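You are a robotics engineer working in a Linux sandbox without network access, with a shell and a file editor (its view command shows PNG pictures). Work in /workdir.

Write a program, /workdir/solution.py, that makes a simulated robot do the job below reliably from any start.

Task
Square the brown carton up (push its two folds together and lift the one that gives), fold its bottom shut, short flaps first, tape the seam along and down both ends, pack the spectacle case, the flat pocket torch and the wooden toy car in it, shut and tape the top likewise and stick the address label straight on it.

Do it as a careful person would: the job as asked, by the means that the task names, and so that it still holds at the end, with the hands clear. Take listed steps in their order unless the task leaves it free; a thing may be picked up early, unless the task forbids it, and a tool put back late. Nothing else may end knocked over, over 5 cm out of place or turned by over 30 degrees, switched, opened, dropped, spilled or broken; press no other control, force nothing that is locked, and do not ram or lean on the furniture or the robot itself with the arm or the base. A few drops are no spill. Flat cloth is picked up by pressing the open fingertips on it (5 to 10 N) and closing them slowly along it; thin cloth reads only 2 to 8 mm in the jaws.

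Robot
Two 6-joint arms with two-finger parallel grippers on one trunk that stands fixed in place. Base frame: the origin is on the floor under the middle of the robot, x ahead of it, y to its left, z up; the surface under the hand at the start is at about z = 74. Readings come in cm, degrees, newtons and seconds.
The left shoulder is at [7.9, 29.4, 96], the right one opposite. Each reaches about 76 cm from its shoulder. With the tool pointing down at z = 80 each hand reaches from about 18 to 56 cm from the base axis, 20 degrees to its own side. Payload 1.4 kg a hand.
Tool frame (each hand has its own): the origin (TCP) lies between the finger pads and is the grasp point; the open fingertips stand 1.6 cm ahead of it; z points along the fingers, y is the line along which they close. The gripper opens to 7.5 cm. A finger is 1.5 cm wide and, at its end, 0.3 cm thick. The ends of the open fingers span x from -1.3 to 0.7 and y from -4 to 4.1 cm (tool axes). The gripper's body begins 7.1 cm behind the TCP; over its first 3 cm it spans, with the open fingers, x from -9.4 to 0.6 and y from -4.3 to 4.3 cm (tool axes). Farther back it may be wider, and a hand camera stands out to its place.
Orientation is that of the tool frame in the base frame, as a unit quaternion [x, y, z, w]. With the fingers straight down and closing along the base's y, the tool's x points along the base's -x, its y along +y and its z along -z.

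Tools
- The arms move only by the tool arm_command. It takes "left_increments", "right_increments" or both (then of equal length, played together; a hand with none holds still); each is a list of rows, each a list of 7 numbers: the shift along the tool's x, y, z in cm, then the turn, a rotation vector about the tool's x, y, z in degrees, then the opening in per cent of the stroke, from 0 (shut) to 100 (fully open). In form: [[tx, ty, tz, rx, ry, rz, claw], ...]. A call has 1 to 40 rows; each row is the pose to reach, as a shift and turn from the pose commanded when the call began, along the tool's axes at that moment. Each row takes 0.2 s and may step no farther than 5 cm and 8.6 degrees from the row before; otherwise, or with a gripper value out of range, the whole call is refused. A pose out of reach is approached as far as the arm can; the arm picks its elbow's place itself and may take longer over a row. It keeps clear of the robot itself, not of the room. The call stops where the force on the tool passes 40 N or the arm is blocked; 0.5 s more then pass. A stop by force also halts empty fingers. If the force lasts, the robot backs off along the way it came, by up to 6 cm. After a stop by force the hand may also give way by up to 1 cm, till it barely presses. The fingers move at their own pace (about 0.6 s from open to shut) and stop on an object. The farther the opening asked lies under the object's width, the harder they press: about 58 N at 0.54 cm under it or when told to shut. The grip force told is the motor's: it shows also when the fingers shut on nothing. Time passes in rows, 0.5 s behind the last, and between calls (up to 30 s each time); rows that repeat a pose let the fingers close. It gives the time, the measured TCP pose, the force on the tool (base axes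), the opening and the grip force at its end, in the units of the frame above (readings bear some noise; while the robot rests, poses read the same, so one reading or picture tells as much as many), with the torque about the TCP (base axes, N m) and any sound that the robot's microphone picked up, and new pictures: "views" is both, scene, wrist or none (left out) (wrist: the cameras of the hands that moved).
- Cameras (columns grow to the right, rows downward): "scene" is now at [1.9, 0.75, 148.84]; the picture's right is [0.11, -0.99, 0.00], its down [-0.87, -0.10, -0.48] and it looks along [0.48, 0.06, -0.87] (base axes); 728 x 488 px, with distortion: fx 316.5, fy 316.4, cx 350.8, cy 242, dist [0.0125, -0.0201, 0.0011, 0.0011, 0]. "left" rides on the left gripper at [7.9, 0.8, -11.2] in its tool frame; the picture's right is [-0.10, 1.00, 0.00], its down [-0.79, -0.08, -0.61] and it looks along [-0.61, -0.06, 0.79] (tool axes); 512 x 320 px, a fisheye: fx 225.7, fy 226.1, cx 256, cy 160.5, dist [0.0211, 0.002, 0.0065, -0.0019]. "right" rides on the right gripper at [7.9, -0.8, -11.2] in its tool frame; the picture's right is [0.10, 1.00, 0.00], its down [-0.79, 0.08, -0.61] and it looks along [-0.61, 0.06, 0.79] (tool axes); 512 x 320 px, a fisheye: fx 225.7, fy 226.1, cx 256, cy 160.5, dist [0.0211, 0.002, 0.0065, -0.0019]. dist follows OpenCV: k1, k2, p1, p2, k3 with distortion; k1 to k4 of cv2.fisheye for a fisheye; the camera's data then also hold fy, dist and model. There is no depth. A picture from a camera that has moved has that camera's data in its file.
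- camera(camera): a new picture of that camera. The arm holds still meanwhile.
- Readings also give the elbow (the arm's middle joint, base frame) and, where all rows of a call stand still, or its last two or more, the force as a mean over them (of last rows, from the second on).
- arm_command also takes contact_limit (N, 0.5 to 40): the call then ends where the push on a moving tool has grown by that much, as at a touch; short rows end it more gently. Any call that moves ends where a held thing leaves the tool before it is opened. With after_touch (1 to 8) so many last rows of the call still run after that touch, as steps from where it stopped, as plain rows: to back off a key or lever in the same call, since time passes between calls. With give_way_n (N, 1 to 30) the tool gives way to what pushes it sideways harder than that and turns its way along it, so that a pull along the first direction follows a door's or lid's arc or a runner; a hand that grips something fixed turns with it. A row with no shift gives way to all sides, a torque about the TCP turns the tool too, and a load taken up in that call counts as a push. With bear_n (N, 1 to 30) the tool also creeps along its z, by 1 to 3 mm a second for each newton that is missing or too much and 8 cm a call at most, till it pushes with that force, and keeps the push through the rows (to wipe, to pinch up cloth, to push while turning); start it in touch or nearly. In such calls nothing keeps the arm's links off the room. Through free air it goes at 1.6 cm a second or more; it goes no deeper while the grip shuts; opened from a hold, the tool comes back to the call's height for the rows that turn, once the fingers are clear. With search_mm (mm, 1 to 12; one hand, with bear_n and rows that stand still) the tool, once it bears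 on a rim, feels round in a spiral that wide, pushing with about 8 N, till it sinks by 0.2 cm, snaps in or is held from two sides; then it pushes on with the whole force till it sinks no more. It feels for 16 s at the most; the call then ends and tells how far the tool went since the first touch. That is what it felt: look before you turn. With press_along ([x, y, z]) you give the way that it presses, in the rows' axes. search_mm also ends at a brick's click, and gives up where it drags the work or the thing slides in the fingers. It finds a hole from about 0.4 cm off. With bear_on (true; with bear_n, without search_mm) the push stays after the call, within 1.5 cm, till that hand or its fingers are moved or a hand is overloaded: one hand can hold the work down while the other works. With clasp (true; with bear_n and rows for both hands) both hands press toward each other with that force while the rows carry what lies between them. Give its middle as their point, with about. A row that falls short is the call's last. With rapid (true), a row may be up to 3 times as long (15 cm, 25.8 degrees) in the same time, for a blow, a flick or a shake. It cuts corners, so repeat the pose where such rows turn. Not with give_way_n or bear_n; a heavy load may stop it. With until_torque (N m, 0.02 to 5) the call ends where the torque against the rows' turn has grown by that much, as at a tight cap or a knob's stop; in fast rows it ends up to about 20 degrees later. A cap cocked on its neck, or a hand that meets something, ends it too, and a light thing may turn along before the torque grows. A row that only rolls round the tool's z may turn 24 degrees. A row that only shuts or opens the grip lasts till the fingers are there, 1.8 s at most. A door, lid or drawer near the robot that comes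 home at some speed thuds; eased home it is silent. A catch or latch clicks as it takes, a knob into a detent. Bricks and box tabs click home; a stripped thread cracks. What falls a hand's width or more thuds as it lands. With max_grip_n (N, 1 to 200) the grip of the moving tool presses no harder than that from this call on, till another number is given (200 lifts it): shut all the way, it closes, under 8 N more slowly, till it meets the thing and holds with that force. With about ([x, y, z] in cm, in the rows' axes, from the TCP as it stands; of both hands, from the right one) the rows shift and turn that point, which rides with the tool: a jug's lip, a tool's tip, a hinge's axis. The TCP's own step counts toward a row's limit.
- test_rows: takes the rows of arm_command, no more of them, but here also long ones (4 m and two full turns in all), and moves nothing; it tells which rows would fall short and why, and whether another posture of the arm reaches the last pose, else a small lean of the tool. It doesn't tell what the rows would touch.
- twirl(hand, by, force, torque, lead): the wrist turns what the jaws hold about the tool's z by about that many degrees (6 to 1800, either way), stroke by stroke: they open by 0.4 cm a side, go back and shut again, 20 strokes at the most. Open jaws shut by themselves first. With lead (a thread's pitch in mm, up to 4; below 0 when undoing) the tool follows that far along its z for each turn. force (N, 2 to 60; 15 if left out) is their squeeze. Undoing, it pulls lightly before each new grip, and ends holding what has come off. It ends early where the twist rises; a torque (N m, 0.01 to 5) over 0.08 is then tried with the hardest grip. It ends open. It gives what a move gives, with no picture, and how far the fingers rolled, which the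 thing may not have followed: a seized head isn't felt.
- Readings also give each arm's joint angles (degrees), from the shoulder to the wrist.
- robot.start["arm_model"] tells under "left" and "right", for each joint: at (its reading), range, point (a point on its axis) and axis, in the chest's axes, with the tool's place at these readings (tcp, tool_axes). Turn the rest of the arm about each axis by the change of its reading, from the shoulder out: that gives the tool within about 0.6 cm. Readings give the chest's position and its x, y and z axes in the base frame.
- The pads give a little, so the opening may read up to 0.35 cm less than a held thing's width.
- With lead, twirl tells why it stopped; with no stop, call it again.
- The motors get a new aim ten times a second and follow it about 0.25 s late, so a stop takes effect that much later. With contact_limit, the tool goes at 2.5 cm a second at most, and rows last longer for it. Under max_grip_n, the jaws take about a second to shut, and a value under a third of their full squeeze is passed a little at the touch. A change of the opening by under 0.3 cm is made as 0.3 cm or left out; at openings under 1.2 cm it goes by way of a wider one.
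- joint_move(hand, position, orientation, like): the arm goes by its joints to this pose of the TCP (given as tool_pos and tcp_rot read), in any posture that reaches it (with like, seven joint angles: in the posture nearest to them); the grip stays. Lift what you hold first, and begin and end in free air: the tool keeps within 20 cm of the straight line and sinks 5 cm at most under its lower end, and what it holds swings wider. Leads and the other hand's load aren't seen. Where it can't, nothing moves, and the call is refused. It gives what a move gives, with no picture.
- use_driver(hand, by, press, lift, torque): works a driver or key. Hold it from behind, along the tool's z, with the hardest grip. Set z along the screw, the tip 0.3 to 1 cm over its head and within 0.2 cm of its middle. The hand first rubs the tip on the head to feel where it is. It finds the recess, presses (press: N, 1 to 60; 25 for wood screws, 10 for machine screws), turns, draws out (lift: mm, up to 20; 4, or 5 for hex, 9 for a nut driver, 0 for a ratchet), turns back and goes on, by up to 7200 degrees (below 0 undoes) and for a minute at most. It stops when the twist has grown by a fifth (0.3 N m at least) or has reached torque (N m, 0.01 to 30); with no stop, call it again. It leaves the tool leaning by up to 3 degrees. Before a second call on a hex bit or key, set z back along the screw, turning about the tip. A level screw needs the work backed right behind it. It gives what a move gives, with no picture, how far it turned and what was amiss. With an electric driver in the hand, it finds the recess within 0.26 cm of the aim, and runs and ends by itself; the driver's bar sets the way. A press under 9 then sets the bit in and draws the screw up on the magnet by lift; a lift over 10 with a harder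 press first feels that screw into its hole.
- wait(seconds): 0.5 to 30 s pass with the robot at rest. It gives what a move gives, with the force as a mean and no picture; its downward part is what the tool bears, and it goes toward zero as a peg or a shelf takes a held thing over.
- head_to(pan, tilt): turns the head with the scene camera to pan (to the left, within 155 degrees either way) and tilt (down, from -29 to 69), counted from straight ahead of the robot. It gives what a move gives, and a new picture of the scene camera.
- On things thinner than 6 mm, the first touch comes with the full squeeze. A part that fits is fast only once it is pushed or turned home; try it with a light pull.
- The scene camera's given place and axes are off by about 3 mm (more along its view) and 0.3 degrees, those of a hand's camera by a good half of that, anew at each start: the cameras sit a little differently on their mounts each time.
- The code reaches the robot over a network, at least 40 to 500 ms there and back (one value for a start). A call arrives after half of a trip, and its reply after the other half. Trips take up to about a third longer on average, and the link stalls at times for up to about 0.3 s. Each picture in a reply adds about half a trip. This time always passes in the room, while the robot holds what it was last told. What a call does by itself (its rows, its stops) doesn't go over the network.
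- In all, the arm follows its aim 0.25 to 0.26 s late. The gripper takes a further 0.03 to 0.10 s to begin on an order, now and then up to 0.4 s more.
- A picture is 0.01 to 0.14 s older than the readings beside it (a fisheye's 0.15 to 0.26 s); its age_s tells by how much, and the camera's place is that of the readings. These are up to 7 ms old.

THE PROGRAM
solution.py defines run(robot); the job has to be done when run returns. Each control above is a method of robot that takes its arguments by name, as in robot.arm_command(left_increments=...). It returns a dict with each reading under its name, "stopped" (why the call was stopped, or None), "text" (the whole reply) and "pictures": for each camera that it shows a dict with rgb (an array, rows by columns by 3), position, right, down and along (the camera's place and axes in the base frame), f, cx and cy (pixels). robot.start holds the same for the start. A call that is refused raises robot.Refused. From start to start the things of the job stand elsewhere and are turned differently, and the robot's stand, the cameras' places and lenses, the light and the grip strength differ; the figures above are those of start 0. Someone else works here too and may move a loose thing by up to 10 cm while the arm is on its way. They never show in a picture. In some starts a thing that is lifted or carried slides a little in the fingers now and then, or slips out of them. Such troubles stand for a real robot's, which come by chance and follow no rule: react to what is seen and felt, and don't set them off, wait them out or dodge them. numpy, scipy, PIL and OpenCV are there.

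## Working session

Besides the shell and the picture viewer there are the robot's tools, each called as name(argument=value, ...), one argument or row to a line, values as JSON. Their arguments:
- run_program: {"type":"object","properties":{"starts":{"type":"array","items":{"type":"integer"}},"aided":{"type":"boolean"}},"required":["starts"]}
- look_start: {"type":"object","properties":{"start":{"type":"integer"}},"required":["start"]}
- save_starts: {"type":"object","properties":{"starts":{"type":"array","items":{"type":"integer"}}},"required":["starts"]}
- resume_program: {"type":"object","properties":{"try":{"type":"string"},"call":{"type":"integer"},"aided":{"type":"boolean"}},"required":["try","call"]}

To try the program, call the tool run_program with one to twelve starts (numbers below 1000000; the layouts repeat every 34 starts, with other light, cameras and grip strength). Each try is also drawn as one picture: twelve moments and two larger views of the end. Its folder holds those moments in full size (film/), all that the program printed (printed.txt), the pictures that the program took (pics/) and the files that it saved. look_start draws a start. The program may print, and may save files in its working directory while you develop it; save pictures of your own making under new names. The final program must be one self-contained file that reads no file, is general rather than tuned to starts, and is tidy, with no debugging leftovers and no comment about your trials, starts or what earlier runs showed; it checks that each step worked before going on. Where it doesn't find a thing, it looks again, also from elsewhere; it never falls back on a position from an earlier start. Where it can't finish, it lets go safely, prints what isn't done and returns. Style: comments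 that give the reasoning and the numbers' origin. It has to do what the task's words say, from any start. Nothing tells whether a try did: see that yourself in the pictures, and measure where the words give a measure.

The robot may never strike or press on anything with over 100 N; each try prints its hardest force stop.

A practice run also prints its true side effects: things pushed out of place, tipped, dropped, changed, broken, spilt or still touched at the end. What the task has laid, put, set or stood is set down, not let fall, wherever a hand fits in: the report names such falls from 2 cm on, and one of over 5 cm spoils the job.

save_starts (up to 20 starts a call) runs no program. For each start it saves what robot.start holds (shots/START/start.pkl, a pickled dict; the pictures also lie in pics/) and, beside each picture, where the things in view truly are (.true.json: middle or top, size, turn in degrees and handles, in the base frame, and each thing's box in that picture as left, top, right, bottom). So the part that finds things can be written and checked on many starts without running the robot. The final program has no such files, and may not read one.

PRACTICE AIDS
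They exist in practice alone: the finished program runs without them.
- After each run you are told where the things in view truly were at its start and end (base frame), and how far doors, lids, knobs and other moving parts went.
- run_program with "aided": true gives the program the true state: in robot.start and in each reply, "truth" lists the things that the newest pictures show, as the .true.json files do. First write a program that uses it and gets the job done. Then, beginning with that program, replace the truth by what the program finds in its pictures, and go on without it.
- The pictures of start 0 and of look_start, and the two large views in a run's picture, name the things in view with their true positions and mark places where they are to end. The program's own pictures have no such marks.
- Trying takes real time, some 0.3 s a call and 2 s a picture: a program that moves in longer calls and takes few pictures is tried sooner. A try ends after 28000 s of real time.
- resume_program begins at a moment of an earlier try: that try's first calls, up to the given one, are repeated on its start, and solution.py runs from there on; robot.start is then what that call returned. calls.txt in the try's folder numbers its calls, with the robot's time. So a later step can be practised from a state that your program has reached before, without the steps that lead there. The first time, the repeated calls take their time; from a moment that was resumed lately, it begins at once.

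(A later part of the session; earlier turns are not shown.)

```bash
cd /workdir && cat src/steps1.py src/steps2.py
```

```text
# ---------------------------------------------------------------- keeping track
# Both arms turned out to the sides, and head poses (pan, tilt). From the first, the whole table shows.
PARKED = {hand: chain(hand, vec(yaw, -5, 5, 80, 0, 0))[0] for hand, yaw in zip(HANDS, (82, -82))}
HEAD_POSES = [(-12, 58), (20, 55), (-40, 55), (-12, 40)]
OPEN = 7.5


class Job(Arms):
    """The arms, and what is known about the things on the table."""

    def __init__(self, robot):
        super().__init__(robot)
        self.places, self.colours, self.head = {}, {}, None
        self.outline = self.carton = self.bench = self.gun_home = self.gun_spot = None
        self.reserved = np.zeros((0, 4))  # balls round what the coming moves will sweep over

    def put(self, name, T):
        self.places[name], self.blocks[name] = T, KINDS[name].blocks(T)

    def remove(self, name):
        self.places.pop(name, None)
        self.blocks.pop(name, None)

    def put_carton(self, carton):
        self.remove("carton")
        self.carton, self.blocks["carton"] = carton, carton.hull()

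    def reserve(self, spheres=np.zeros((0, 4))):
        self.reserved = spheres[spheres[:, 2] - spheres[:, 3] < TABLE + 8]

    def others(self, *names):
        return [block for name, blocks in self.blocks.items() if name not in names for block in blocks]

    def inside_edge(self, points):
        """How far the points all are within the table's edge."""
        return min(cv2.pointPolygonTest(self.outline, (float(p[0]), float(p[1])), True) for p in points)

    def park(self, *hands):
        for hand in hands:
            if gap(self.aim[hand], PARKED[hand])[0] > 1:
                self.travel(hand, PARKED[hand])

    def look(self, camera="scene", head=HEAD_POSES[0]):
        if camera == "scene" and head != self.head:
            reply, self.head = self.call("head_to", pan=head[0], tilt=head[1]), head
        else:
            reply = self.call("camera", camera=camera)
        pic = reply["pictures"][camera]
        colour = table_colour(pic["rgb"])
        if colour is not None:
            self.colours[camera] = colour
        if not self.colours:
            raise Failed("cannot see the table")
        return Sight(pic, self.colours.get(camera, next(iter(self.colours.values()))))

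    def find(self, name, sight):
        """Looks for a thing where no other one is known to be. Tells whether it showed."""
        known = self.places.get(name)
        if sight.fisheye:
            allowed = sight.draw([prism(known, circle(0, 0, 32), 0, 0)]) > 0
        else:
            allowed = grown(sight.draw([prism(pose(TABLE * Z), self.outline[:, 0], 0, 0)]), 3)
        solids = [solid for n, T in self.places.items() if n != name for solid in KINDS[n].solids(T)]
        if solids:
            allowed &= ~grown(sight.draw(solids), 3)
        T = KINDS[name].find(sight, allowed)
        if T is not None:
            # The goods are the same from either end: keep the end that was meant.
            turn = 180 if name in GOODS and known is not None and T[:3, 0] @ known[:3, 0] < 0 else 0
            self.put(name, T @ pose(0 * Z, rot(Z, turn)))
        return T is not None

    def search(self, *names):
        """Looks for things with the head, from pose to pose and with the free arms out of the way."""
        self.park(*[hand for hand in HANDS if not len(self.load[hand])])
        for head in HEAD_POSES:
            sight = self.look(head=head)
            if self.outline is None:
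                self.outline = sight.table()
            names = [name for name in names if not self.find(name, sight)]
            if not names:
                return
        raise Failed("cannot find the " + ", ".join(names))

    def see_carton(self, guess, shear=0, around=1.5):
        """Fits the carton's place on the table, and its shear within so many degrees. None if it doesn't fit."""
        def model(x, y, yaw, more=0):
            return guess.but(shear=guess.shear + more).moved(vec(x, y, 0), yaw).resting()

        for head in HEAD_POSES[:3]:
            sight = self.look(head=head)
            hidden = sight.behind(np.vstack([self.body(hand) for hand in HANDS]), 0.7) & ~sight.mask("table")
            score = np.where(sight.mask("card", "tape"), 1.0, np.where(hidden | sight.mask("red", "blue", "lime"), 0.0, -1.0))
            shifts = np.linspace(-around, around, 2 * int(around / 2.5) + 1)
            shears = [(more,) for more in np.linspace(-shear, shear, 5)] if shear else [()]
            starts = [(x, y, 0, *more) for x in shifts for y in shifts for more in shears]
            found, share, against = sight.fit(score, lambda *p: model(*p).panels(), starts, (2, 2, 8, 10)[:len(starts[0])])
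            drawn = sight.draw(model(*found).panels())
            known = [solid for name, T in self.places.items() for solid in KINDS[name].solids(T)]
            beside = sight.mask("card") & grown(drawn, 20) & ~grown(drawn | sight.draw(known), 2)
            if TRACE: print("      fit %.2f %.2f %.3f" % (share, against, beside.sum() / drawn.sum()))
            if share > 0.4 and against < 0.08 and beside.sum() < 0.06 * drawn.sum():
                self.put_carton(model(*found))
                return self.carton
        return self.see_carton(guess, shear, 10) if around < 10 else None


def choose_bench(job):
    """Where the carton is to stand for folding and taping.

    By the joints' ranges, the right hand can draw the tape gun along a seam that heads -57 degrees through (46, -23)
    while the left one holds the flaps; nearer to the robot, the seam has to be farther right and more across.
    The place gives way to the table's edge, the feeder and the leaflet.
    """
    def place(nearer, aside, turn):
        return lying(46 - nearer, -23 - 0.4 * nearer + aside, -57 - 0.7 * nearer + turn)

    def worth(nearer, aside, turn):
        body = Block(place(nearer, aside, turn) @ pose(10 * Z), (LENGTH + 0.7, WIDTH + 0.7, 20))
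        free = room(body.balls(), job.blocks["label"] + job.blocks["leaflet"])
        edge = job.inside_edge(corners(body))
        return min(free, 6) + 2 * min(edge, 1) - 0.25 * abs(nearer) - 0.3 * abs(aside) - 0.2 * abs(turn)

    return place(*max(itertools.product(range(-3, 9), (-4, -2, 0, 2, 4), (-5, 0, 5)), key=lambda choice: worth(*choice)))


def bench_room(job):
    """The part of the table that the carton takes up at the bench, with room for shearing it and for the tape gun."""
    return Block(job.bench @ pose(-1.5 * X), (41, 23, 40))


# ---------------------------------------------------------------- loose things
HOVER = 4.5  # the finger ends then pass 2 cm over the tallest of the goods


def good_grip(end, lean, along=0.0, side=0.0):
    """The hand across a thing's width, leaning toward one end, with the finger ends 1.1 cm over the table."""
    R = rot(X, side) @ frame(vec(end * sin(lean), 0, -cos(lean)), x=-end * X)
    return pose([-end * along, 0, 1.1 + 1.6 * cos(lean) + 0.6 * sin(abs(lean)) + 3.5 * sin(abs(side))], R)


def gun_grip(lean, along, flip, side=0.0):
    """The hand on the gun's handle, leaning toward the roller. With flip -1 the camera is on the roller's side."""
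    return pose([along, HANDLE_Y, -0.3 + sin(abs(side))], rot(X, side) @ frame(vec(sin(lean), 0, -cos(lean)), y=flip * Y))


# Only with this grip, near the roll and with the camera forward, does the wrist reach all along the seam.
TAPING_GRIP = gun_grip(20, -19.5, -1)


def come_down(T):
    return [shifted(T, HOVER * Z), T]


def take(job, name, plan, widths, force):
    """Picks a thing up and gives the hand and its grip, which plan(place) chooses.

    The hand's own camera has the last word, as the thing may have been moved and the hand is not quite where it reads.
    """
    for _ in range(6):
        place = job.places[name]
        hand, grip = plan(place)
        job.opening[hand] = OPEN
        job.travel(hand, come_down(place @ grip)[0])
        if not job.find(name, job.look(hand)):
            job.search(name)
            continue
        moved, twist = gap(job.places[name] @ grip, place @ grip)
        if moved > 2.5 or twist > 15:
            continue
        over, goal = come_down(job.places[name] @ grip)
        job.settle({hand: over}, turn=True)
        job.move(hand, job.ahead(hand, goal), step=1.2)
        job.settle({hand: goal}, 0.4)
        job.jaws(hand, 0, max_grip_n=force)
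        if widths[0] < job.width(hand) < widths[1]:
            job.remove(name)
            job.load[hand] = filled(KINDS[name].blocks(inv(grip) @ pose(0 * Z)))
            return hand, grip
        let_go(job, hand)
    raise Failed("cannot get hold of the " + name)


def let_go(job, hand, opening=OPEN, rise=HOVER + 1):
    job.jaws(hand, opening, max_grip_n=200)
    job.load[hand] = job.load[hand][:0]
    job.move(hand, shifted(job.aim[hand], rise * Z))


def set_down(job, name, hand, grip, place):
    over, goal = come_down(place @ grip)
    job.travel(hand, over, step=3, turn=6)
    job.move(hand, shifted(goal, 1.2 * Z), step=1.5)
    job.move(hand, shifted(job.ahead(hand, goal), -0.1 * Z), step=0.6, hold=1)
    let_go(job, hand)
    job.put(name, place)


def again_if_lost(step):
    """Repeats a step with a loose thing if that slipped out of the fingers, once it is found again."""
    def repeated(job, name, *args):
        for left in range(3, -1, -1):
            try:
                return step(job, name, *args)
            except Stopped:
                holding = [hand for hand in HANDS if len(job.load[hand])]
                if not left or any(job.width(hand) > 1 for hand in holding):
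                    raise
                for hand in holding:
                    let_go(job, hand, rise=2)
                job.search(name)
    return repeated


def good_grips(job, name, place, hand, upright=False):
    """The grips with which a hand can take a good there, the best first, each with its score."""
    found = []
    choices = [(0, 6), [0], [0]] if upright else [(0, 15, 30, 42, 50), (0, 1.5, 3, 4), (0, -12, 12)]
    for end, lean, along, side in itertools.product((1, -1), *choices):
        grip, cost = good_grip(end, lean, along, side), 0.015 * lean + 0.3 * along + 0.08 * abs(side)
        score = min(2.0, job.rate(hand, come_down(place @ grip), OPEN, [name], floor=-3)) - cost
        if score > -4:
            found.append(Plan(score, hand, grip))
    return sorted(found, key=lambda plan: -plan.score)


def take_good(job, name, plan):
    width = GOODS[name][1][1]
    # The car's body is 1.7 cm narrower than its wheels.
    hand, grip = take(job, name, plan, (width - 2.3, width + 0.7), 35)
    job.move(hand, shifted(job.aim[hand], HOVER * Z), step=1.5)
    return hand, grip


def out_of_the_way(job, name, place):
    """How far a thing at this place is from the room that the work needs."""
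    spheres = filled(KINDS[name].blocks(place))
    free = room(spheres, [bench_room(job)])
    return min(free, apart(spheres, job.reserved) - 1) if len(job.reserved) and free > -9 else free


def lies_clear(job, name, place):
    """The gun's handle may jut out over the table's edge, for the gun rests on its roll."""
    blocks = KINDS[name].blocks(place)
    return job.inside_edge(corners(blocks[0])) > 1.5 and room(filled(blocks), job.others(name)) > 2


def moving_plan(job, name, wanted):
    """The hand, the grip and the nearest free spot that is wanted(place) for one of the goods."""
    start, best = job.places[name], Plan(-99.0, None, None)
    spots = [lying(*spot) for spot in itertools.product(range(22, 62, 3), range(-9, 52, 3), range(0, 360, 30))]
    suits = lru_cache(None)(lambda i: lies_clear(job, name, spots[i]) and wanted(spots[i]))
    for score, hand, grip in sorted((plan for hand in HANDS for plan in good_grips(job, name, start, hand)[:6]),
                                    key=lambda plan: -plan.score):
        if score > best.score + 0.5:
            plan = job.choose(hand, lambda i: solve(hand, spots[i] @ grip)[1] > 3 and suits(i) and come_down(spots[i] @ grip),
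                              [range(len(spots))], cost=lambda i: 0.015 * math.dist(spots[i][:2, 3], start[:2, 3]),
                              enough=2.0, opening=OPEN, skip=[name], mates=job.shapes(other(hand), [PARKED[other(hand)]] * 2))
            if min(score, plan.score) > best.score:
                best = Plan(min(score, plan.score), (hand, grip), spots[plan.choice[0]])
    return best


@again_if_lost
def move_good(job, name, wanted):
    plans = []

    def plan(place):
        plans.append(feasible(moving_plan(job, name, wanted), "move the " + name, -4))
        job.park(other(plans[-1].choice[0]))
        return plans[-1].choice

    set_down(job, name, *take_good(job, name, plan), plans[-1].way)


def gun_at(x, y, yaw):
    """The lying gun whose handle is gripped at (x, y)."""
    return lying(x, y, yaw) @ pose([19.5, -HANDLE_Y, GUN_HALF])


def take_gun(job, plan):
    def noted(place):
        job.gun_spot = place
        return "right", plan(place)

    grip = take(job, "tape gun", noted, (1.6, 3.0), 200)[1]
    if job.gun_home is None:
        job.gun_home = job.gun_spot
    job.move("right", shifted(job.aim["right"], (HOVER + 1) * Z), step=1.5)
    return grip


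@again_if_lost
def move_gun(job, name, goals):
    """Lays the gun at the first of the goals that the hand reaches well, with a grip that suits both places.

    Where the handle lies across the arm's reach, the hand has to lean sideways; the jaws then turn the gun with them.
    """
    plans = []

    def plan(place):
        def way(i, lean, along, flip, first, last):
            return come_down(place @ gun_grip(lean, along, flip, first)) + come_down(goals[i] @ gun_grip(lean, along, flip, last))

        def cost(i, lean, along, flip, first, last):
            return 0.1 * i + 0.01 * abs(lean - 20) - 0.15 * (along + 21) + 0.06 * (abs(first) + abs(last))

        choices = [range(len(goals)), range(-10, 51, 10), (-21, -24, -26), (1, -1), (0, -9, 9, -18, 18), (0, -8, 8)]
        plans.append(feasible(job.choose("right", way, choices, cost, enough=1.5, opening=OPEN, skip=[name]), "move the tape gun", -2.5))
        return gun_grip(*plans[-1].choice[1:5])

    take_gun(job, plan)
    i, lean, along, flip, _, last = plans[-1].choice
    set_down(job, name, "right", gun_grip(lean, along, flip, last), goals[i])


def gun_ready(job):
    """The spot nearest to the gun, out of the way, where it can be taken with the taping grip."""
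    start = (job.places["tape gun"] @ TAPING_GRIP)[:2, 3]

    def way(*place):
        gun = gun_at(*place)
        good = solve("right", gun @ TAPING_GRIP)[1] > 4 and lies_clear(job, "tape gun", gun)
        good = good and out_of_the_way(job, "tape gun", gun) > 1.5
        return good and come_down(gun @ TAPING_GRIP) + come_down(gun @ gun_grip(30, -21, 1))

    return job.choose("right", way, [range(20, 50, 2), range(-78, -44, 2), range(-20, 91, 10)], enough=2.0, opening=OPEN,
                      cost=lambda x, y, yaw: 0.02 * math.dist((x, y), start) + 0.005 * abs(yaw), skip=["tape gun"])


def ready_gun(job):
    """Moves the gun out of the way and within reach of the taping grip, unless it lies so."""
    gun = job.places["tape gun"]
    if out_of_the_way(job, "tape gun", gun) < 0 or job.rate("right", come_down(gun @ TAPING_GRIP), OPEN, ["tape gun"]) < 0.6:
        spot = gun_at(*feasible(gun_ready(job), "lay the tape gun ready").choice)
        move_gun(job, "tape gun", [spot])


def make_room(job):
    """Moves aside the loose things that are in the way. Tells whether there were any."""
    names = [name for name in [*GOODS, "tape gun"] if name in job.places and out_of_the_way(job, name, job.places[name]) < 0]
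    for name in sorted(names, key=lambda n: -job.places[n][1, 3]):
        if name in GOODS:
            move_good(job, name, lambda place: out_of_the_way(job, name, place) > 1.5)
        else:
            ready_gun(job)
    return bool(names)


def return_gun(job):
    """Lays the gun back where it was, or as near to that as the hand reaches."""
    home = job.gun_home
    if max(np.divide(gap(job.places["tape gun"], home), (1.5, 6))) > 1:
        middle = apply(home, GUN_MIDDLE)
        nearer = unit((BASE["right"] - middle) * vec(1, 1, 0))
        move_gun(job, "tape gun", [shifted(turned(home, Z, turn, middle), by * nearer) for by in (0, 1.2, 2.4) for turn in (0, -8, -16)])
```

```bash
cd /workdir && cat src/steps3.py
```

```text
# ---------------------------------------------------------------- forming the carton
# Angle of the short walls and the squeeze (N) at it. From flat, the squeeze has to be high for the finger's
# friction to lift the fold; it falls as the walls get a lever. Past 100 degrees a wall would meet the left hand.
SQUEEZE = [(2, 24), (4, 24), (7, 20), (12, 14), (20, 10), (35, 7), (50, 5), (70, 4), (90, 4), (102, 4)]
SPRUNG = 38  # about where the walls spring back to
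OUTWARD = {"left": -1, "right": 1}


def on_its_side(flat, shear):
    """The flat carton with its short walls raised, on the long wall that was under."""
    right = flat[:3, 0]
    T = pose(flat[:3, 3] + (cos(shear) - 1) * WIDTH / 2 * right, frame(cross(right, Z), x=right))
    return Carton(T, shear).resting()


def at_fold(hand, flat, slope, angle=2, force=0.0, outside=0.0, height=0.7):
    """The closed finger ends against a fold, pressing toward the other one. The right fold rises with the angle.

    The hand's slope is its tilt away from the carton, its lean toward the robot and its roll.
    """
    tilt, lean, roll = slope
    out = OUTWARD[hand] * flat[:3, 0]
    p = flat[:3, 3] + ((LENGTH + WIDTH) / 2 + outside) * out + height * Z
    push = -force * cos(angle / 2) * out
    if hand == "right":
        p = p + WIDTH * (out * (cos(angle) - cos(2)) + Z * (sin(angle) - sin(2)))
        push = force * unit(flat[:3, 3] - (LENGTH + WIDTH) / 2 * out + height * Z - p)
    else:
        tilt += 0.25 * max(0, angle - 70)
    R = rot(flat[:3, 0], lean) @ frame(-Z * cos(tilt) - out * sin(tilt), x=-flat[:3, 1]) @ rot(Z, roll)
    return loaded(hand, tip_at(p, R), (push, p))


def folds_plan(job, flats, stages, skip=()):
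    """Slopes with which both hands can follow the flat carton through these places and then these stages."""
    def way(hand, *slope):
        if all(solve(hand, at_fold(hand, flat, slope, *stage))[1] > 2 for flat in flats for stage in stages):
            return (come_down(at_fold(hand, flats[0], slope, outside=2.8))
                    + [at_fold(hand, flat, slope) for flat in flats]
                    + [at_fold(hand, flats[-1], slope, angle) for angle, _ in stages])

    return job.choose_both(way, [(30, 20, 40), range(0, 51, 10), (0, -30, 30, 180, 150, -150)], opening=0, enough=2.0,
                           cost=lambda tilt, lean, roll: 0.05 * abs(tilt - 30) + 0.015 * lean + 0.02 * abs(wrap(roll, 180)),
                           skip=["carton", *skip])


def feel_table(job, plan):
    """Brings the finger ends down beside the folds and gives the height that they read on the table.

    Gives None instead if the carton turns out to have been moved.
    """
    flat = job.places["carton"]
    for hand in HANDS:
        job.opening[hand] = 0
        job.travel(hand, shifted(plan.way[hand][0], Z))
    if not job.find("carton", job.look()) or max(np.divide(gap(job.places["carton"], flat), (1.2, 4))) > 1:
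        return None
    job.glide(**{h: [job.ahead(h, shifted(plan.way[h][1], 0.9 * Z))] for h in HANDS}, step=1)
    return {h: tip[2] - TABLE for h, tip in job.feel(HANDS, -Z).items()}


def leave_folds(job, flat):
    job.glide(**{h: [shifted(job.aim[h], 3 * OUTWARD[h] * flat[:3, 0] + up * (Z - 0.3 * X)) for up in (1, 7)] for h in HANDS})


def slide_way(flat, goal):
    return [blend(flat, goal, t) for t in np.linspace(0, 1, 5)]


def slide_carton(job, goal):
    """Slides the flat carton along the table between the finger ends."""
    flats = slide_way(job.places["carton"], goal)
    plan = feasible(folds_plan(job, flats, [(2, 6)]), "slide the carton", -2.5)
    height = feel_table(job, plan)
    if height:
        job.glide(**{h: [at_fold(h, flat, plan.choice[h], 2, force, height=height[h] + 0.1)
                         for flat, force in zip(flats[:1] + flats + flats[-1:], [0] + [6] * len(flats) + [0])]
                     for h in HANDS}, step=1)
        leave_folds(job, goal)


def open_carton(job, more):
    """Squeezes the two folds together and lifts the right one on its arc. Gives the carton as it is then seen."""
    flat = job.places["carton"]
    plan = feasible(folds_plan(job, [flat], SQUEEZE[::3]), "reach the carton's folds", -2.5)
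    height = feel_table(job, plan)
    if not height:
        return None
    # The finger ends have to meet the folds within a millimetre or two: the left one low, the right one at the
    # fold that stands a little off the table.
    height = {"left": height["left"] + 0.25, "right": height["right"] + 0.9}
    goals = {h: at_fold(h, flat, plan.choice[h], outside=1.8, height=height[h]) for h in HANDS}
    job.glide(**{h: [T] for h, T in goals.items()}, step=1)
    lag, outside = job.settle(goals, 0.06, axes=Z), dict.fromkeys(HANDS, 0)

    def follow(stages, **options):
        job.glide(**{h: [at_fold(h, flat, plan.choice[h], *stage, outside[h], height[h] + lag[h][2]) for stage in stages]
                     for h in HANDS}, **options)

    follow([(2, 0), (2, 8)], step=0.6, hold=1)
    outside.update({h: OUTWARD[h] * apply(inv(flat), job.tip(h))[0] - (LENGTH + WIDTH) / 2 for h in HANDS})
    follow([(angle, force + more * (force > 15)) for angle, force in SQUEEZE], step=1, hold=10)
    follow([(90, 3), (70, 2), (50, 1), (SPRUNG, 0)], step=1.5)
    leave_folds(job, flat)
    return job.see_carton(on_its_side(flat @ pose((outside["right"] - outside["left"]) / 2 * X), SPRUNG), shear=36)


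def choose_opening_place(job):
    """The nearest place for the flat carton from which it can be opened and stood up, were the loose things away.

    Reserves the room that all this takes.
    """
    flat, loose, best = job.places["carton"], ["tape gun", *GOODS], (-99, None, None)
    places = [lying(*p) for p in itertools.product((38, 40, 42, 44, 47, 50), range(-30, -9, 4), (-100, -90, -80, -70))]
    places.sort(key=lambda T: gap(T, lying(47, -20, -80)) @ vec(1, 0.2) + 0.3 * gap(T, flat)[0])
    for place in [flat] + places:
        flats = slide_way(flat, place)
        spheres = np.vstack([filled(KINDS["carton"].blocks(T)) for T in flats])
        if place is not flat and room(spheres[-len(spheres) // 5:], job.others("carton", *loose)) < 1.5:
            continue
        cartons = carton_way(job, on_its_side(place, SPRUNG), loose)
        plans = [Plan(0, None, {"left": []})._replace(score=stand_plan(job, cartons, loose).score)]
        for args in [([place], SQUEEZE[::3])] + [(flats, [(2, 6)])] * (place is not flat):
            if min(plan.score for plan in plans) > best[0]:
                plans.append(folds_plan(job, *args, loose))
        score = min(plan.score for plan in plans)
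        if score > best[0]:
            hands = [b for plan in plans for hand, way in plan.way.items() for b in job.shapes(hand, way, 0)]
            best = (score, place, np.vstack([spheres, *hands, *[filled(c.blocks()) for c in cartons]]))
        if score > 0.3:
            break
    if best[1] is None:
        raise Failed("found no place to open the carton")
    job.reserve(best[2])
    return best[1]


def square_up(job):
    tries = 0
    for _ in range(9):
        place = choose_opening_place(job)
        if not make_room(job):
            if gap(place, job.places["carton"])[0] > 0.01:
                slide_carton(job, place)
            else:
                carton = open_carton(job, 3 * tries)
                if carton and carton.shear > 18:
                    job.reserve()
                    return
                tries += 1
            job.remove("carton")
            job.search("carton")
    raise Failed("the carton did not open")


def pinch(along, slant, flip, reach=5.8):
    """The hand on a flap, in the flap's frame. With a slant of 90 it comes along the crease."""
    return pose([along, 0, reach], frame(vec(sin(slant), 0, -cos(slant)), y=flip * Y))


def at_bench(job, carton, shear):
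    """The carton on the bench. However it is sheared, its far wall is in the same place."""
    carton = carton.but(T=job.bench, shear=shear)
    return carton.moved((job.bench[:3, 1] - carton.across) * WIDTH / 2).resting()


def carton_way(job, start, skip=()):
    """Poses of the carton from lying to standing on the bench, on the way that keeps farthest from other things."""
    goal = at_bench(job, start, start.shear)
    yaw = wrap(bearing(goal.seam) - bearing(start.seam))
    upright = pose(start.middle, goal.moved(yaw=-yaw).T[:3, :3])

    def way(lift, late_shift, late_turn):
        found = []
        for t in np.linspace(0, 1, 9):
            carton = start.but(T=blend(start.T, upright, min(1, 1.15 * t)))
            carton = carton.moved((goal.middle - start.middle) * t ** late_shift, yaw * t ** late_turn)
            found.append(carton.resting(lift * min(1, 8 * t, 8 * (1 - t))))
        return found

    best = (-99, None)
    for choice in itertools.product((1.5, 5), (0.6, 1, 2), (0.6, 1, 2)):
        cartons = way(*choice)
        free = room(np.vstack([filled(c.blocks()) for c in cartons[1:-1]]), job.others("carton", *skip) + TRUNK)
        best = max(best, (free, cartons), key=lambda entry: entry[0])
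        if free > 1.5:
            break
    return best[1]


def stand_plan(job, cartons, skip=()):
    """The flap bends outward as far as the hand must point down to take it, and keeps a third of that bend."""
    start = cartons[0]

    def way(bend, *choice):
        held = [c.hinge(1, -bend * max(0.35, 1 - i / 3)) @ pinch(*choice) for i, c in enumerate(cartons)]
        level = pose((start.hinge(1, 0) @ pinch(*choice))[:3, 3], held[0][:3, :3])
        return [shifted(level, 6 * start.axis), level] + held

    work = [start.blocks()] * 2 + [c.blocks(held=1) for c in cartons]
    return job.choose("left", way, [range(5, 66, 10), (0, 3, 6), range(-60, 16, 15), (1, -1)], work=work,
                      opening=[OPEN] * 2 + [2] * len(cartons), skip=["carton", *skip], enough=2.0,
                      cost=lambda bend, along, slant, flip: 0.02 * bend + 0.03 * along)


def stand_up(job):
    """Takes the lying carton by its upper long flap and stands it on the bench. The left hand keeps hold."""
    for _ in range(4):
        start = job.carton
        cartons = carton_way(job, start)
        plan = feasible(stand_plan(job, cartons), "stand the carton up", -2)
        job.opening["left"] = OPEN
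        job.travel("left", plan.way[0])
        if not job.see_carton(start, shear=6):
            raise Failed("lost sight of the carton")
        if gap(job.carton.T, start.T)[0] > 1.5:
            continue
        job.move("left", *plan.way[1:3], step=1.5)
        job.jaws("left", 0)
        if job.width("left") > 0.12:
            job.move("left", *plan.way[3:], step=1.5, turn=4, hold=1)
            job.put_carton(cartons[-1].folded(1, -0.35 * plan.choice[0]))
            return
        job.jaws("left", OPEN)
        job.move("left", *plan.way[1::-1])
    raise Failed("cannot get hold of the carton's flap")


def off_flap(job, hand, k):
    """Opens a pinch and leaves over the flap's edge."""
    job.jaws(hand, 3.5)
    job.move(hand, shifted(job.aim[hand], 5.5 * job.carton.hinge(k)[:3, 2]))


SPREAD = -38  # a long flap that is bent out so far springs back to about -17 degrees


def take_near_flap(job, cartons=(), mates=None):
    """The right hand takes the near long flap from above, with a grip that it can keep through these poses of the
    carton. It keeps to the right half, since the left hand will work at the other end."""
    cartons = [job.carton] * 2 + [job.carton.folded(3, SPREAD), *cartons]

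    def way(*choice):
        held = [c.hinge(3) @ pinch(*choice) for c in cartons]
        return [shifted(held[0], 5 * Z)] + held[1:]

    plan = feasible(job.choose("right", way, [(4, 6, 8), range(-45, 46, 15), (1, -1)], skip=["carton"], enough=2.0,
                               opening=[OPEN] * 2 + [2] * (len(cartons) - 2), work=[c.blocks() for c in cartons],
                               mates=mates and mates[:1] * 3 + mates,
                               cost=lambda along, slant, flip: 0.1 * (8 - along) + 0.01 * abs(slant + 15)), "take the near flap")
    job.opening["right"] = OPEN
    job.travel("right", plan.way[0])
    job.move("right", plan.way[1], step=1.5)
    job.jaws("right", 0)
    if job.width("right") < 0.12:
        raise Failed("missed the near long flap")
    return pinch(*plan.choice)


def see_again(job, shear=0):
    if not job.see_carton(job.carton, shear):
        raise Failed("lost sight of the carton")
    return job.carton


def steer(job, hand):
    """Slides the held carton back to the bench: each pinch turns it by the few degrees that the hand is off."""
    seen = see_again(job)
    goal = at_bench(job, seen, seen.shear)
    job.move(hand, goal.T @ inv(seen.T) @ job.aim[hand], step=1, turn=3)
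    job.put_carton(goal)


def set_square(job):
    """Shears the tube to square by its two long flaps: as far past it as it goes first, since the creases keep only two
    thirds of a bend."""
    job.carton = job.carton.but(shear=job.carton.shear + 10)
    carton, flaps = see_again(job, 20), {"left": 1, "right": 3}

    def stages(*shears):
        return [at_bench(job, carton, shear).moved(0.6 * Z - 5 * max(0, -cos(shear)) * job.bench[:3, 0]) for shear in shears]

    def follow(cartons, **options):
        job.glide(**{h: [c.hinge(k) @ grips[h] for c in cartons] for h, k in flaps.items()}, step=1, **options)

    grips, check = {"left": inv(carton.hinge(1)) @ job.aim["left"]}, [carton] + stages(carton.shear, 90, 133)
    grips["right"] = take_near_flap(job, check, job.shapes("left", [c.hinge(1) @ grips["left"] for c in check]))
    follow(stages(*np.linspace(carton.shear, 133, 9)))
    job.call("wait", seconds=10)
    square = at_bench(job, carton, 90).folded(1, 0)
    follow(stages(*range(120, 89, -10)) + [square], hold=2)
    job.put_carton(square)
    for hand, k in flaps.items():
        off_flap(job, hand, k)
    job.park("left")
    see_again(job, 10)
```

```bash
cd /workdir && cat src/steps4.py
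```

```text
# ---------------------------------------------------------------- shutting an end
LONG_REST = 44  # where the long flaps spring back to
KEPT = 0.57  # the share of a bend that a crease keeps if it has lasted 10 s


def iron(p, azimuth, steeper=0):
    """Finger ends at p, pointing down so far that the fingers' slanted edge lies level for 11 cm behind them."""
    return pointing(p, 54 + steeper, azimuth, 180)


def bend_right_flap(job):
    """Takes the right short flap by its edge and bends it in as far as the hand fits between the long flaps.

    A push could not begin this: the finger ends slide on the flaps from about 8 degrees on, and the soft tube shears away.
    """
    carton = job.carton

    def way(last, *choice):
        held = [carton.hinge(0, share * last) @ pinch(*choice, reach=7.2) for share in (0, 0.3, 0.55, 0.8, 1)]
        return [shifted(held[0], 4.5 * Z)] + held

    work = [carton.but(shear=90).folded(0, 90).blocks()] * 6
    plan = feasible(job.choose("right", way, [(55, 50, 45), (-3, -1.5, 0, 1.5, 3), range(-30, 31, 10), (1, -1)], enough=2.0,
                               opening=[OPEN] * 2 + [0.4] * 4, skip=["carton"], work=work,
                               cost=lambda last, along, slant, flip: 0.1 * (55 - last)), "bend a short flap")
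    job.opening["right"] = OPEN
    job.travel("right", plan.way[0])
    job.move("right", job.ahead("right", plan.way[1]), step=1.5)
    job.jaws("right", 0)
    if job.width("right") < 0.12:
        raise Failed("missed the short flap")
    job.move("right", *plan.way[2:], step=1.2, turn=4)
    job.call("wait", seconds=10)
    job.move("right", *plan.way[4:2:-1], step=1.2, turn=5)
    job.put_carton(carton.folded(0, KEPT * plan.choice[0]))
    off_flap(job, "right", 0)


def iron_right_flap(job, last):
    """Presses straight down on the bent flap's edge, which needs no second hand. Down between the walls, the
    flap squares the tube, and it keeps it so."""
    carton, first = job.carton.but(shear=90), job.carton.upper[0]
    angles = (first, first, 50, 70, 88, last)
    tips = [carton.on_flap(0, a, FLAP) + 4.3 * carton.seam + up * Z for a, up in zip(angles, (2.5, -0.7, -0.7, -0.7))]
    tips += [carton.on_flap(0, 88, 4.5), carton.on_flap(0, last, 6)]

    def way(swing, steeper):
        return [iron(p, bearing(carton.seam) + swing, steeper * share) for p, share in zip(tips, (0, 0, 0, 0, 0.4, 1))]

    plan = feasible(job.choose("right", way, [(0, -8, 8), (10, 15, 20)], opening=0, skip=["carton"],
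                               work=[carton.folded(0, 170).blocks()] * 6, cost=lambda swing, _: 0.05 * abs(swing)), "press a short flap")
    job.opening["right"] = 0
    job.travel("right", plan.way[0])
    job.move("right", *[job.ahead("right", T) for T in plan.way[1:]], step=1.2)
    job.call("wait", seconds=10)
    if TRACE: probe(job, 'ironed')
    job.move("right", *plan.way[4::-1], step=1.5)
    job.put_carton(carton.folded(0, KEPT * last))


def push_left_flap(job, last):
    """The left hand pushes its short flap in, close to the near long flap by which the right hand holds the carton."""
    angles = (-10, 0, 25, 50, 75, 90, last)
    cartons = [job.carton.folded(2, max(a, 0)) for a in angles]

    def way(pitch, steeper, swing, roll):
        found = [pointing(job.carton.on_flap(2, a, 6.3, 3.5, 1.5 if a < 0 else 0.3), pitch + steeper * max(a, 0) / last,
                          bearing(job.carton.seam) - swing, roll) for a in angles]
        return found + [shifted(found[3], 4 * Z)]

    plan = feasible(job.choose("left", way, [(15, 30), (15, 30, 45), (0, 15, 30), range(-90, 91, 45)], opening=0, enough=2.5,
                               cost=lambda pitch, steeper, swing, roll: 0.02 * swing + 0.005 * abs(roll), skip=["carton"],
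                               work=[c.blocks() for c in cartons + cartons[3:4]], mates=[job.body("right")] * 8), "fold a short flap")
    job.opening["left"] = 0
    job.travel("left", plan.way[0])
    pushes = [loaded("left", job.ahead("left", T), (-4 * job.carton.flap(2, a)[2], T[:3, 3])) for T, a in zip(plan.way[2:], angles[2:])]
    job.move("left", job.ahead("left", plan.way[1]), *pushes, step=1.2)
    job.call("wait", seconds=5)
    job.move("left", *plan.way[5:2:-1], plan.way[-1], step=1.5)
    job.put_carton(job.carton.folded(2, KEPT * last))


def still_there(job):
    before = job.carton
    return gap(see_again(job).T, before.T)[0] < 1.5


def pinch_long_flap(job, k):
    """Takes a long flap near its left end, from along its crease, and gives the hand's pose for any angle of it."""
    carton, toward = job.carton, (1 if k == 1 else -1)
    first = carton.upper[k]

    def held(angle, slant, flip):
        return carton.hinge(k, angle) @ pinch(8.7 * toward, -slant * toward, flip, 5.5)

    def way(*choice):
        return [drawn_back(held(first, *choice), 5.5)] + [held(angle, *choice) for angle in (first, 30, 55, 78)]

    shut = carton.folded(0, 90).folded(2, 90)
    work = [shut.folded(k, a).blocks() for a in (first, first, 30, 55, 70)]
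    plan = feasible(job.choose("left", way, [(90, 80, 70, 60, 50), (1, -1)], opening=[5, 5, 1, 1, 1], skip=["carton"],
                               work=work, mates=[job.body("right")] * 5, cost=lambda slant, flip: 0.1 * (90 - slant)),
                    "take a long flap", -2)
    job.opening["left"] = 5.5
    job.travel("left", plan.way[0])
    job.move("left", job.ahead("left", plan.way[1]), step=1.5)
    job.jaws("left", 0)
    if job.width("left") < 0.12:
        raise Failed("missed a long flap")
    return lambda angle: held(angle, *plan.choice)


def spread_near_flap(job):
    """The right hand bends its flap out of the way and leaves it."""
    grip = inv(job.carton.hinge(3)) @ job.aim["right"]
    job.move("right", *[job.carton.hinge(3, SPREAD * share) @ grip for share in (0.5, 1)], step=1.2, turn=5, hold=8)
    job.put_carton(job.carton.folded(3, 0.45 * SPREAD))
    job.move("right", job.carton.hinge(3) @ grip, step=1.2, turn=5)
    off_flap(job, "right", 3)


def hold_short_flaps(job, held):
    """Lays the slanted edge of the right hand's fingers across both short flaps and presses them level.

    Left as they spring back, they would jam the first long flap.
    """
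    carton = job.carton
    level = carton.middle + (HEIGHT / 2 - 0.1) * Z

    def way(swing, lean, aside):
        edge = level - aside * carton.across
        T = turned(iron(edge + 5.6 * heading(bearing(carton.seam) + swing), bearing(carton.seam) + swing), carton.seam, lean, edge)
        return [shifted(T, up * Z) for up in (11, 6, 0)]

    work = [carton.blocks()] + [carton.folded(0, 120).folded(2, 120).folded(1, a).blocks() for a in (0, 20)]
    plan = feasible(job.choose("right", way, [(0, 8, 16), (0, 10, 20), (0, 1, 2, 3)], opening=0, skip=["carton"], work=work,
                               mates=job.shapes("left", [held(32)] * 3), cost=lambda swing, lean, aside: 0.02 * (swing + lean)),
                    "hold the short flaps")
    job.opening["right"] = 0
    job.travel("right", plan.way[0])
    low = job.ahead("right", plan.way[2])
    job.move("right", loaded("right", low, (-7 * Z, level)), step=1.2, hold=2)
    return plan.way[0]


def finish_long_flap(job, k, held, start):
    """Folds as far as the finger under the flap allows, and waits there: a crease keeps more of a bend that lasts."""
    job.move("left", *[held(a) for a in np.linspace(start, 79, 6)[1:]], step=1.2, turn=4)
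    job.call("wait", seconds=10)
    job.move("left", held(60), held(LONG_REST), step=1.2, turn=5)
    job.jaws("left", 3)
    job.move("left", drawn_back(held(LONG_REST), 6), step=1.5)
    job.put_carton(job.carton.folded(k, LONG_REST))


def press_long_flaps(job):
    """Presses the long flaps down with a finger on each, near their left ends, and stays there."""
    carton = job.carton
    shut = carton.but(upper=None)
    top = carton.middle + (HEIGHT / 2 + CARD) * Z - 7 * carton.seam
    plan = feasible(job.choose("left", lambda pitch: [pointing(top + up * Z, pitch, bearing(carton.seam)) for up in (7.5, 0)],
                               [(25, 35, 45, 55)], cost=lambda pitch: 0.02 * abs(pitch - 38), opening=OPEN, skip=["carton"],
                               work=[carton.blocks(), shut.blocks()]), "press the long flaps")
    job.opening["left"] = OPEN
    job.travel("left", plan.way[0])
    job.settle({"left": plan.way[0]}, turn=True)
    low = job.ahead("left", plan.way[1])
    job.move("left", low, loaded("left", low, (-16 * Z, top)), step=1, hold=2)
    # Nearer to the seam the fingers have more lever on the flaps.
    job.opening["left"] = 3
    job.move("left", loaded("left", low, (-14 * Z, top)), hold=4)
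    if job.tip("left")[2] > top[2] + 1.6:
        raise Failed("the long flaps do not go down")
    job.put_carton(shut)


def shut_end(job):
    """Short flaps, then long flaps. The left hand is left holding them down."""
    bend_right_flap(job)
    see_again(job, 8)
    # The goods leave room for the flaps to go 16 degrees past level.
    last = 106 if job.carton.lower is None else 120
    iron_right_flap(job, last)
    see_again(job)
    take_near_flap(job, [at_bench(job, job.carton, 90)])
    steer(job, "right")
    see_again(job)
    push_left_flap(job, last)
    see_again(job)
    held = pinch_long_flap(job, 1)
    spread_near_flap(job)
    see_again(job)
    above = hold_short_flaps(job, held)
    job.move("left", held(15), held(32), step=1.2, turn=4)
    job.move("right", above, step=2)
    job.put_carton(job.carton.folded(0, 88).folded(2, 88))
    job.park("right")
    finish_long_flap(job, 1, held, 32)
    still_there(job)
    finish_long_flap(job, 3, pinch_long_flap(job, 3), job.carton.upper[3])
    press_long_flaps(job)


# ---------------------------------------------------------------- taping
END = LENGTH / 2 + CARD + ROLLER  # from the carton's middle to the roller on an end wall
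TAIL = 5.0  # the tape goes this far down the ends, as on the leaflet


class Seam:
    """The roller's place is given by how far it is along the seam, from the middle toward the left end, and how high
    over the top. The gun hangs nose down and leans back by so many degrees."""

    def __init__(self, carton):
        self.top, self.way = carton.middle + (HEIGHT / 2 + CARD) * Z, -carton.seam

    def hand(self, along, height, lean, forward=0.0, down=0.0):
        """The command for that pose of the gun, with these pushes (N) at the roller."""
        nose = self.way * sin(lean) - Z * cos(lean)
        G = pose(self.top + along * self.way + height * Z, frame(cross(Z, self.way), x=nose))
        return loaded("right", G @ TAPING_GRIP, (forward * self.way - down * Z, G[:3, 3]), (GUN_WEIGHT * Z, apply(G, GUN_MIDDLE)))

    def roller(self, job):
        p = (job.at("right") @ inv(TAPING_GRIP))[:3, 3] - self.top
        return p @ self.way, p[2]


def pin_plan(job, seam, lean):
    """The left finger ends on the far long flap, clear of the gun's way over the left half."""
    run = [(1, ROLLER, -10), (5, ROLLER, -25), (8, ROLLER, lean), (END + 1, 0, lean), (END, -TAIL, lean), (END + 5, -TAIL, lean + 20)]
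    mates = job.shapes("right", [seam.hand(*stage) for stage in run])
    carton = job.carton

    def way(along, pitch, azimuth, roll):
        return [pointing(seam.top + along * seam.way + 5.8 * carton.across, pitch, azimuth, roll)] * len(run)

    return feasible(job.choose("left", way, [(-2, 2, 6, 9), (20, 35, 50), range(-125, -39, 15), (0, -45, 45, -90, 90)],
                               cost=lambda along, pitch, azimuth, roll: 0.003 * abs(roll) + 0.02 * abs(along - 3), opening=0,
                               skip=["carton"], work=[carton.blocks()] * len(run), mates=mates), "hold the carton for the tape", -2)


def draw_tape(job):
    """Up the right end, along the seam and down the left end, where the blade cuts the tape.

    Tells whether it sounded like one strip: the tape rips as it is laid and snaps where a strip ends.
    """
    seam = Seam(job.carton)
    stages = [(8, ROLLER), (END, -1), (END, -TAIL)]
    lean = next((a for a in (-52, -49, -46) if all(solve("right", seam.hand(*s, a, -2.5))[1] > 3 for s in stages)), -44)
    pin = pin_plan(job, seam, lean).way[0]

    def go(*stages, step=0.6, **options):
        job.move("right", *[seam.hand(*stage) for stage in stages], step=step, turn=3, **options)
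        if TRACE: print("   go", np.round(stages[-1], 1), np.round(seam.roller(job), 1), true_roller(job, seam), job.now["text"].partition("heard:")[2].split("\n")[0])
        return seam.roller(job)

    # The wrist gives 1.4 cm a newton along the seam, so a push finds the wall wherever it exactly is. The tape
    # needs about 3 N to stick.
    job.travel("right", seam.hand(-END - 5, -TAIL - 0.5, 8), step=2.5, turn=5)
    job.heard.clear()
    wall = go((-END, -TAIL - 0.5, 8, 3), step=1, hold=2)[0]
    wall = go((wall, -TAIL - 0.5, 8, 4), hold=1)[0]
    go((wall, -2, 8, 4))
    begun = "rip" in job.heard
    for height in np.arange(-1.6, 3.7, 0.4):
        if go((wall, height, 8, 3.5))[0] > wall + 1.5:
            break
    else:
        raise Failed("the roller did not get over the carton's edge")
    level = go((-7, height, 3, 0, 4), (-4, height, -3, 0, 4))[1]
    level = go((1, level, -10, 0, 5))[1]
    # Half the seam holds the flaps, so the left hand can make way.
    job.move("left", shifted(job.at("left"), 2 * Z + 2 * seam.way), shifted(job.at("left"), 5 * Z + 6 * seam.way))
    job.opening["left"] = 0
    job.travel("left", shifted(pin, 4 * Z))
    job.move("left", loaded("left", job.ahead("left", pin), (-16 * Z, apply(pin, TIP))), step=1, hold=2)
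    # The roller is up to 2 cm from where it reads, and that changes with the lean. So the gun takes the lean for
    # the end wall while it still feels the top.
    end = END + np.clip(wall + END, -1.5, 1.5)
    for along, tilt in ((4, -24), (6, -38), (7.5, lean)):
        level = go((end - END + along, level, tilt, 0, 5))[1]
    under = level - ROLLER
    go((end - 0.5, level, lean, 0, 5.5), step=0.4)
    go((end + 1, under - 1, lean))
    end = go((end - 1.5, under - 1, lean, -3), hold=2)[0]
    go((end, under - 0.7, lean, -4.5), hold=2)
    go((end, under - TAIL, lean, -4))
    whole = begun and "snap" not in job.heard
    job.heard.clear()
    for tilt in range(lean + 8, -5, 6):
        go((end, under - TAIL, tilt, -3.5))
        if "snap" in job.heard:
            break
    go((end + 6, under - TAIL, tilt), (end + 6, 6, tilt / 2), step=1.5)
    job.move("left", shifted(job.at("left"), 5 * Z))
    return whole and "snap" in job.heard


def tape_shows(job):
    """Whether the head sees tape on every centimetre of the seam and of the first 3 cm down the left end."""
    carton, sight = job.carton, job.look()
    top = carton.middle + (HEIGHT / 2 + CARD) * Z
    spots = [top + along * carton.seam for along in range(-10, 11)]
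    spots += [top - (LENGTH / 2 + CARD) * carton.seam - down * Z for down in (0, 1, 2, 3)]
    px = sight.project([[p + aside * carton.across for aside in (-1, 0, 1)] for p in spots]).round().astype(int)
    return bool(sight.mask("tape")[px[..., 1], px[..., 0]].any(1).all())


def tape_seam(job):
    """Tapes the end that the left hand holds shut, and goes over it again if the strip has a gap."""
    for _ in range(3):
        take_gun(job, lambda place: TAPING_GRIP)
        still_there(job)
        whole = draw_tape(job)
        set_down(job, "tape gun", "right", TAPING_GRIP, job.gun_spot)
        job.park(*HANDS)
        see_again(job)
        if whole and tape_shows(job):
            return
        press_long_flaps(job)
    raise Failed("the tape does not cover the seam")
```

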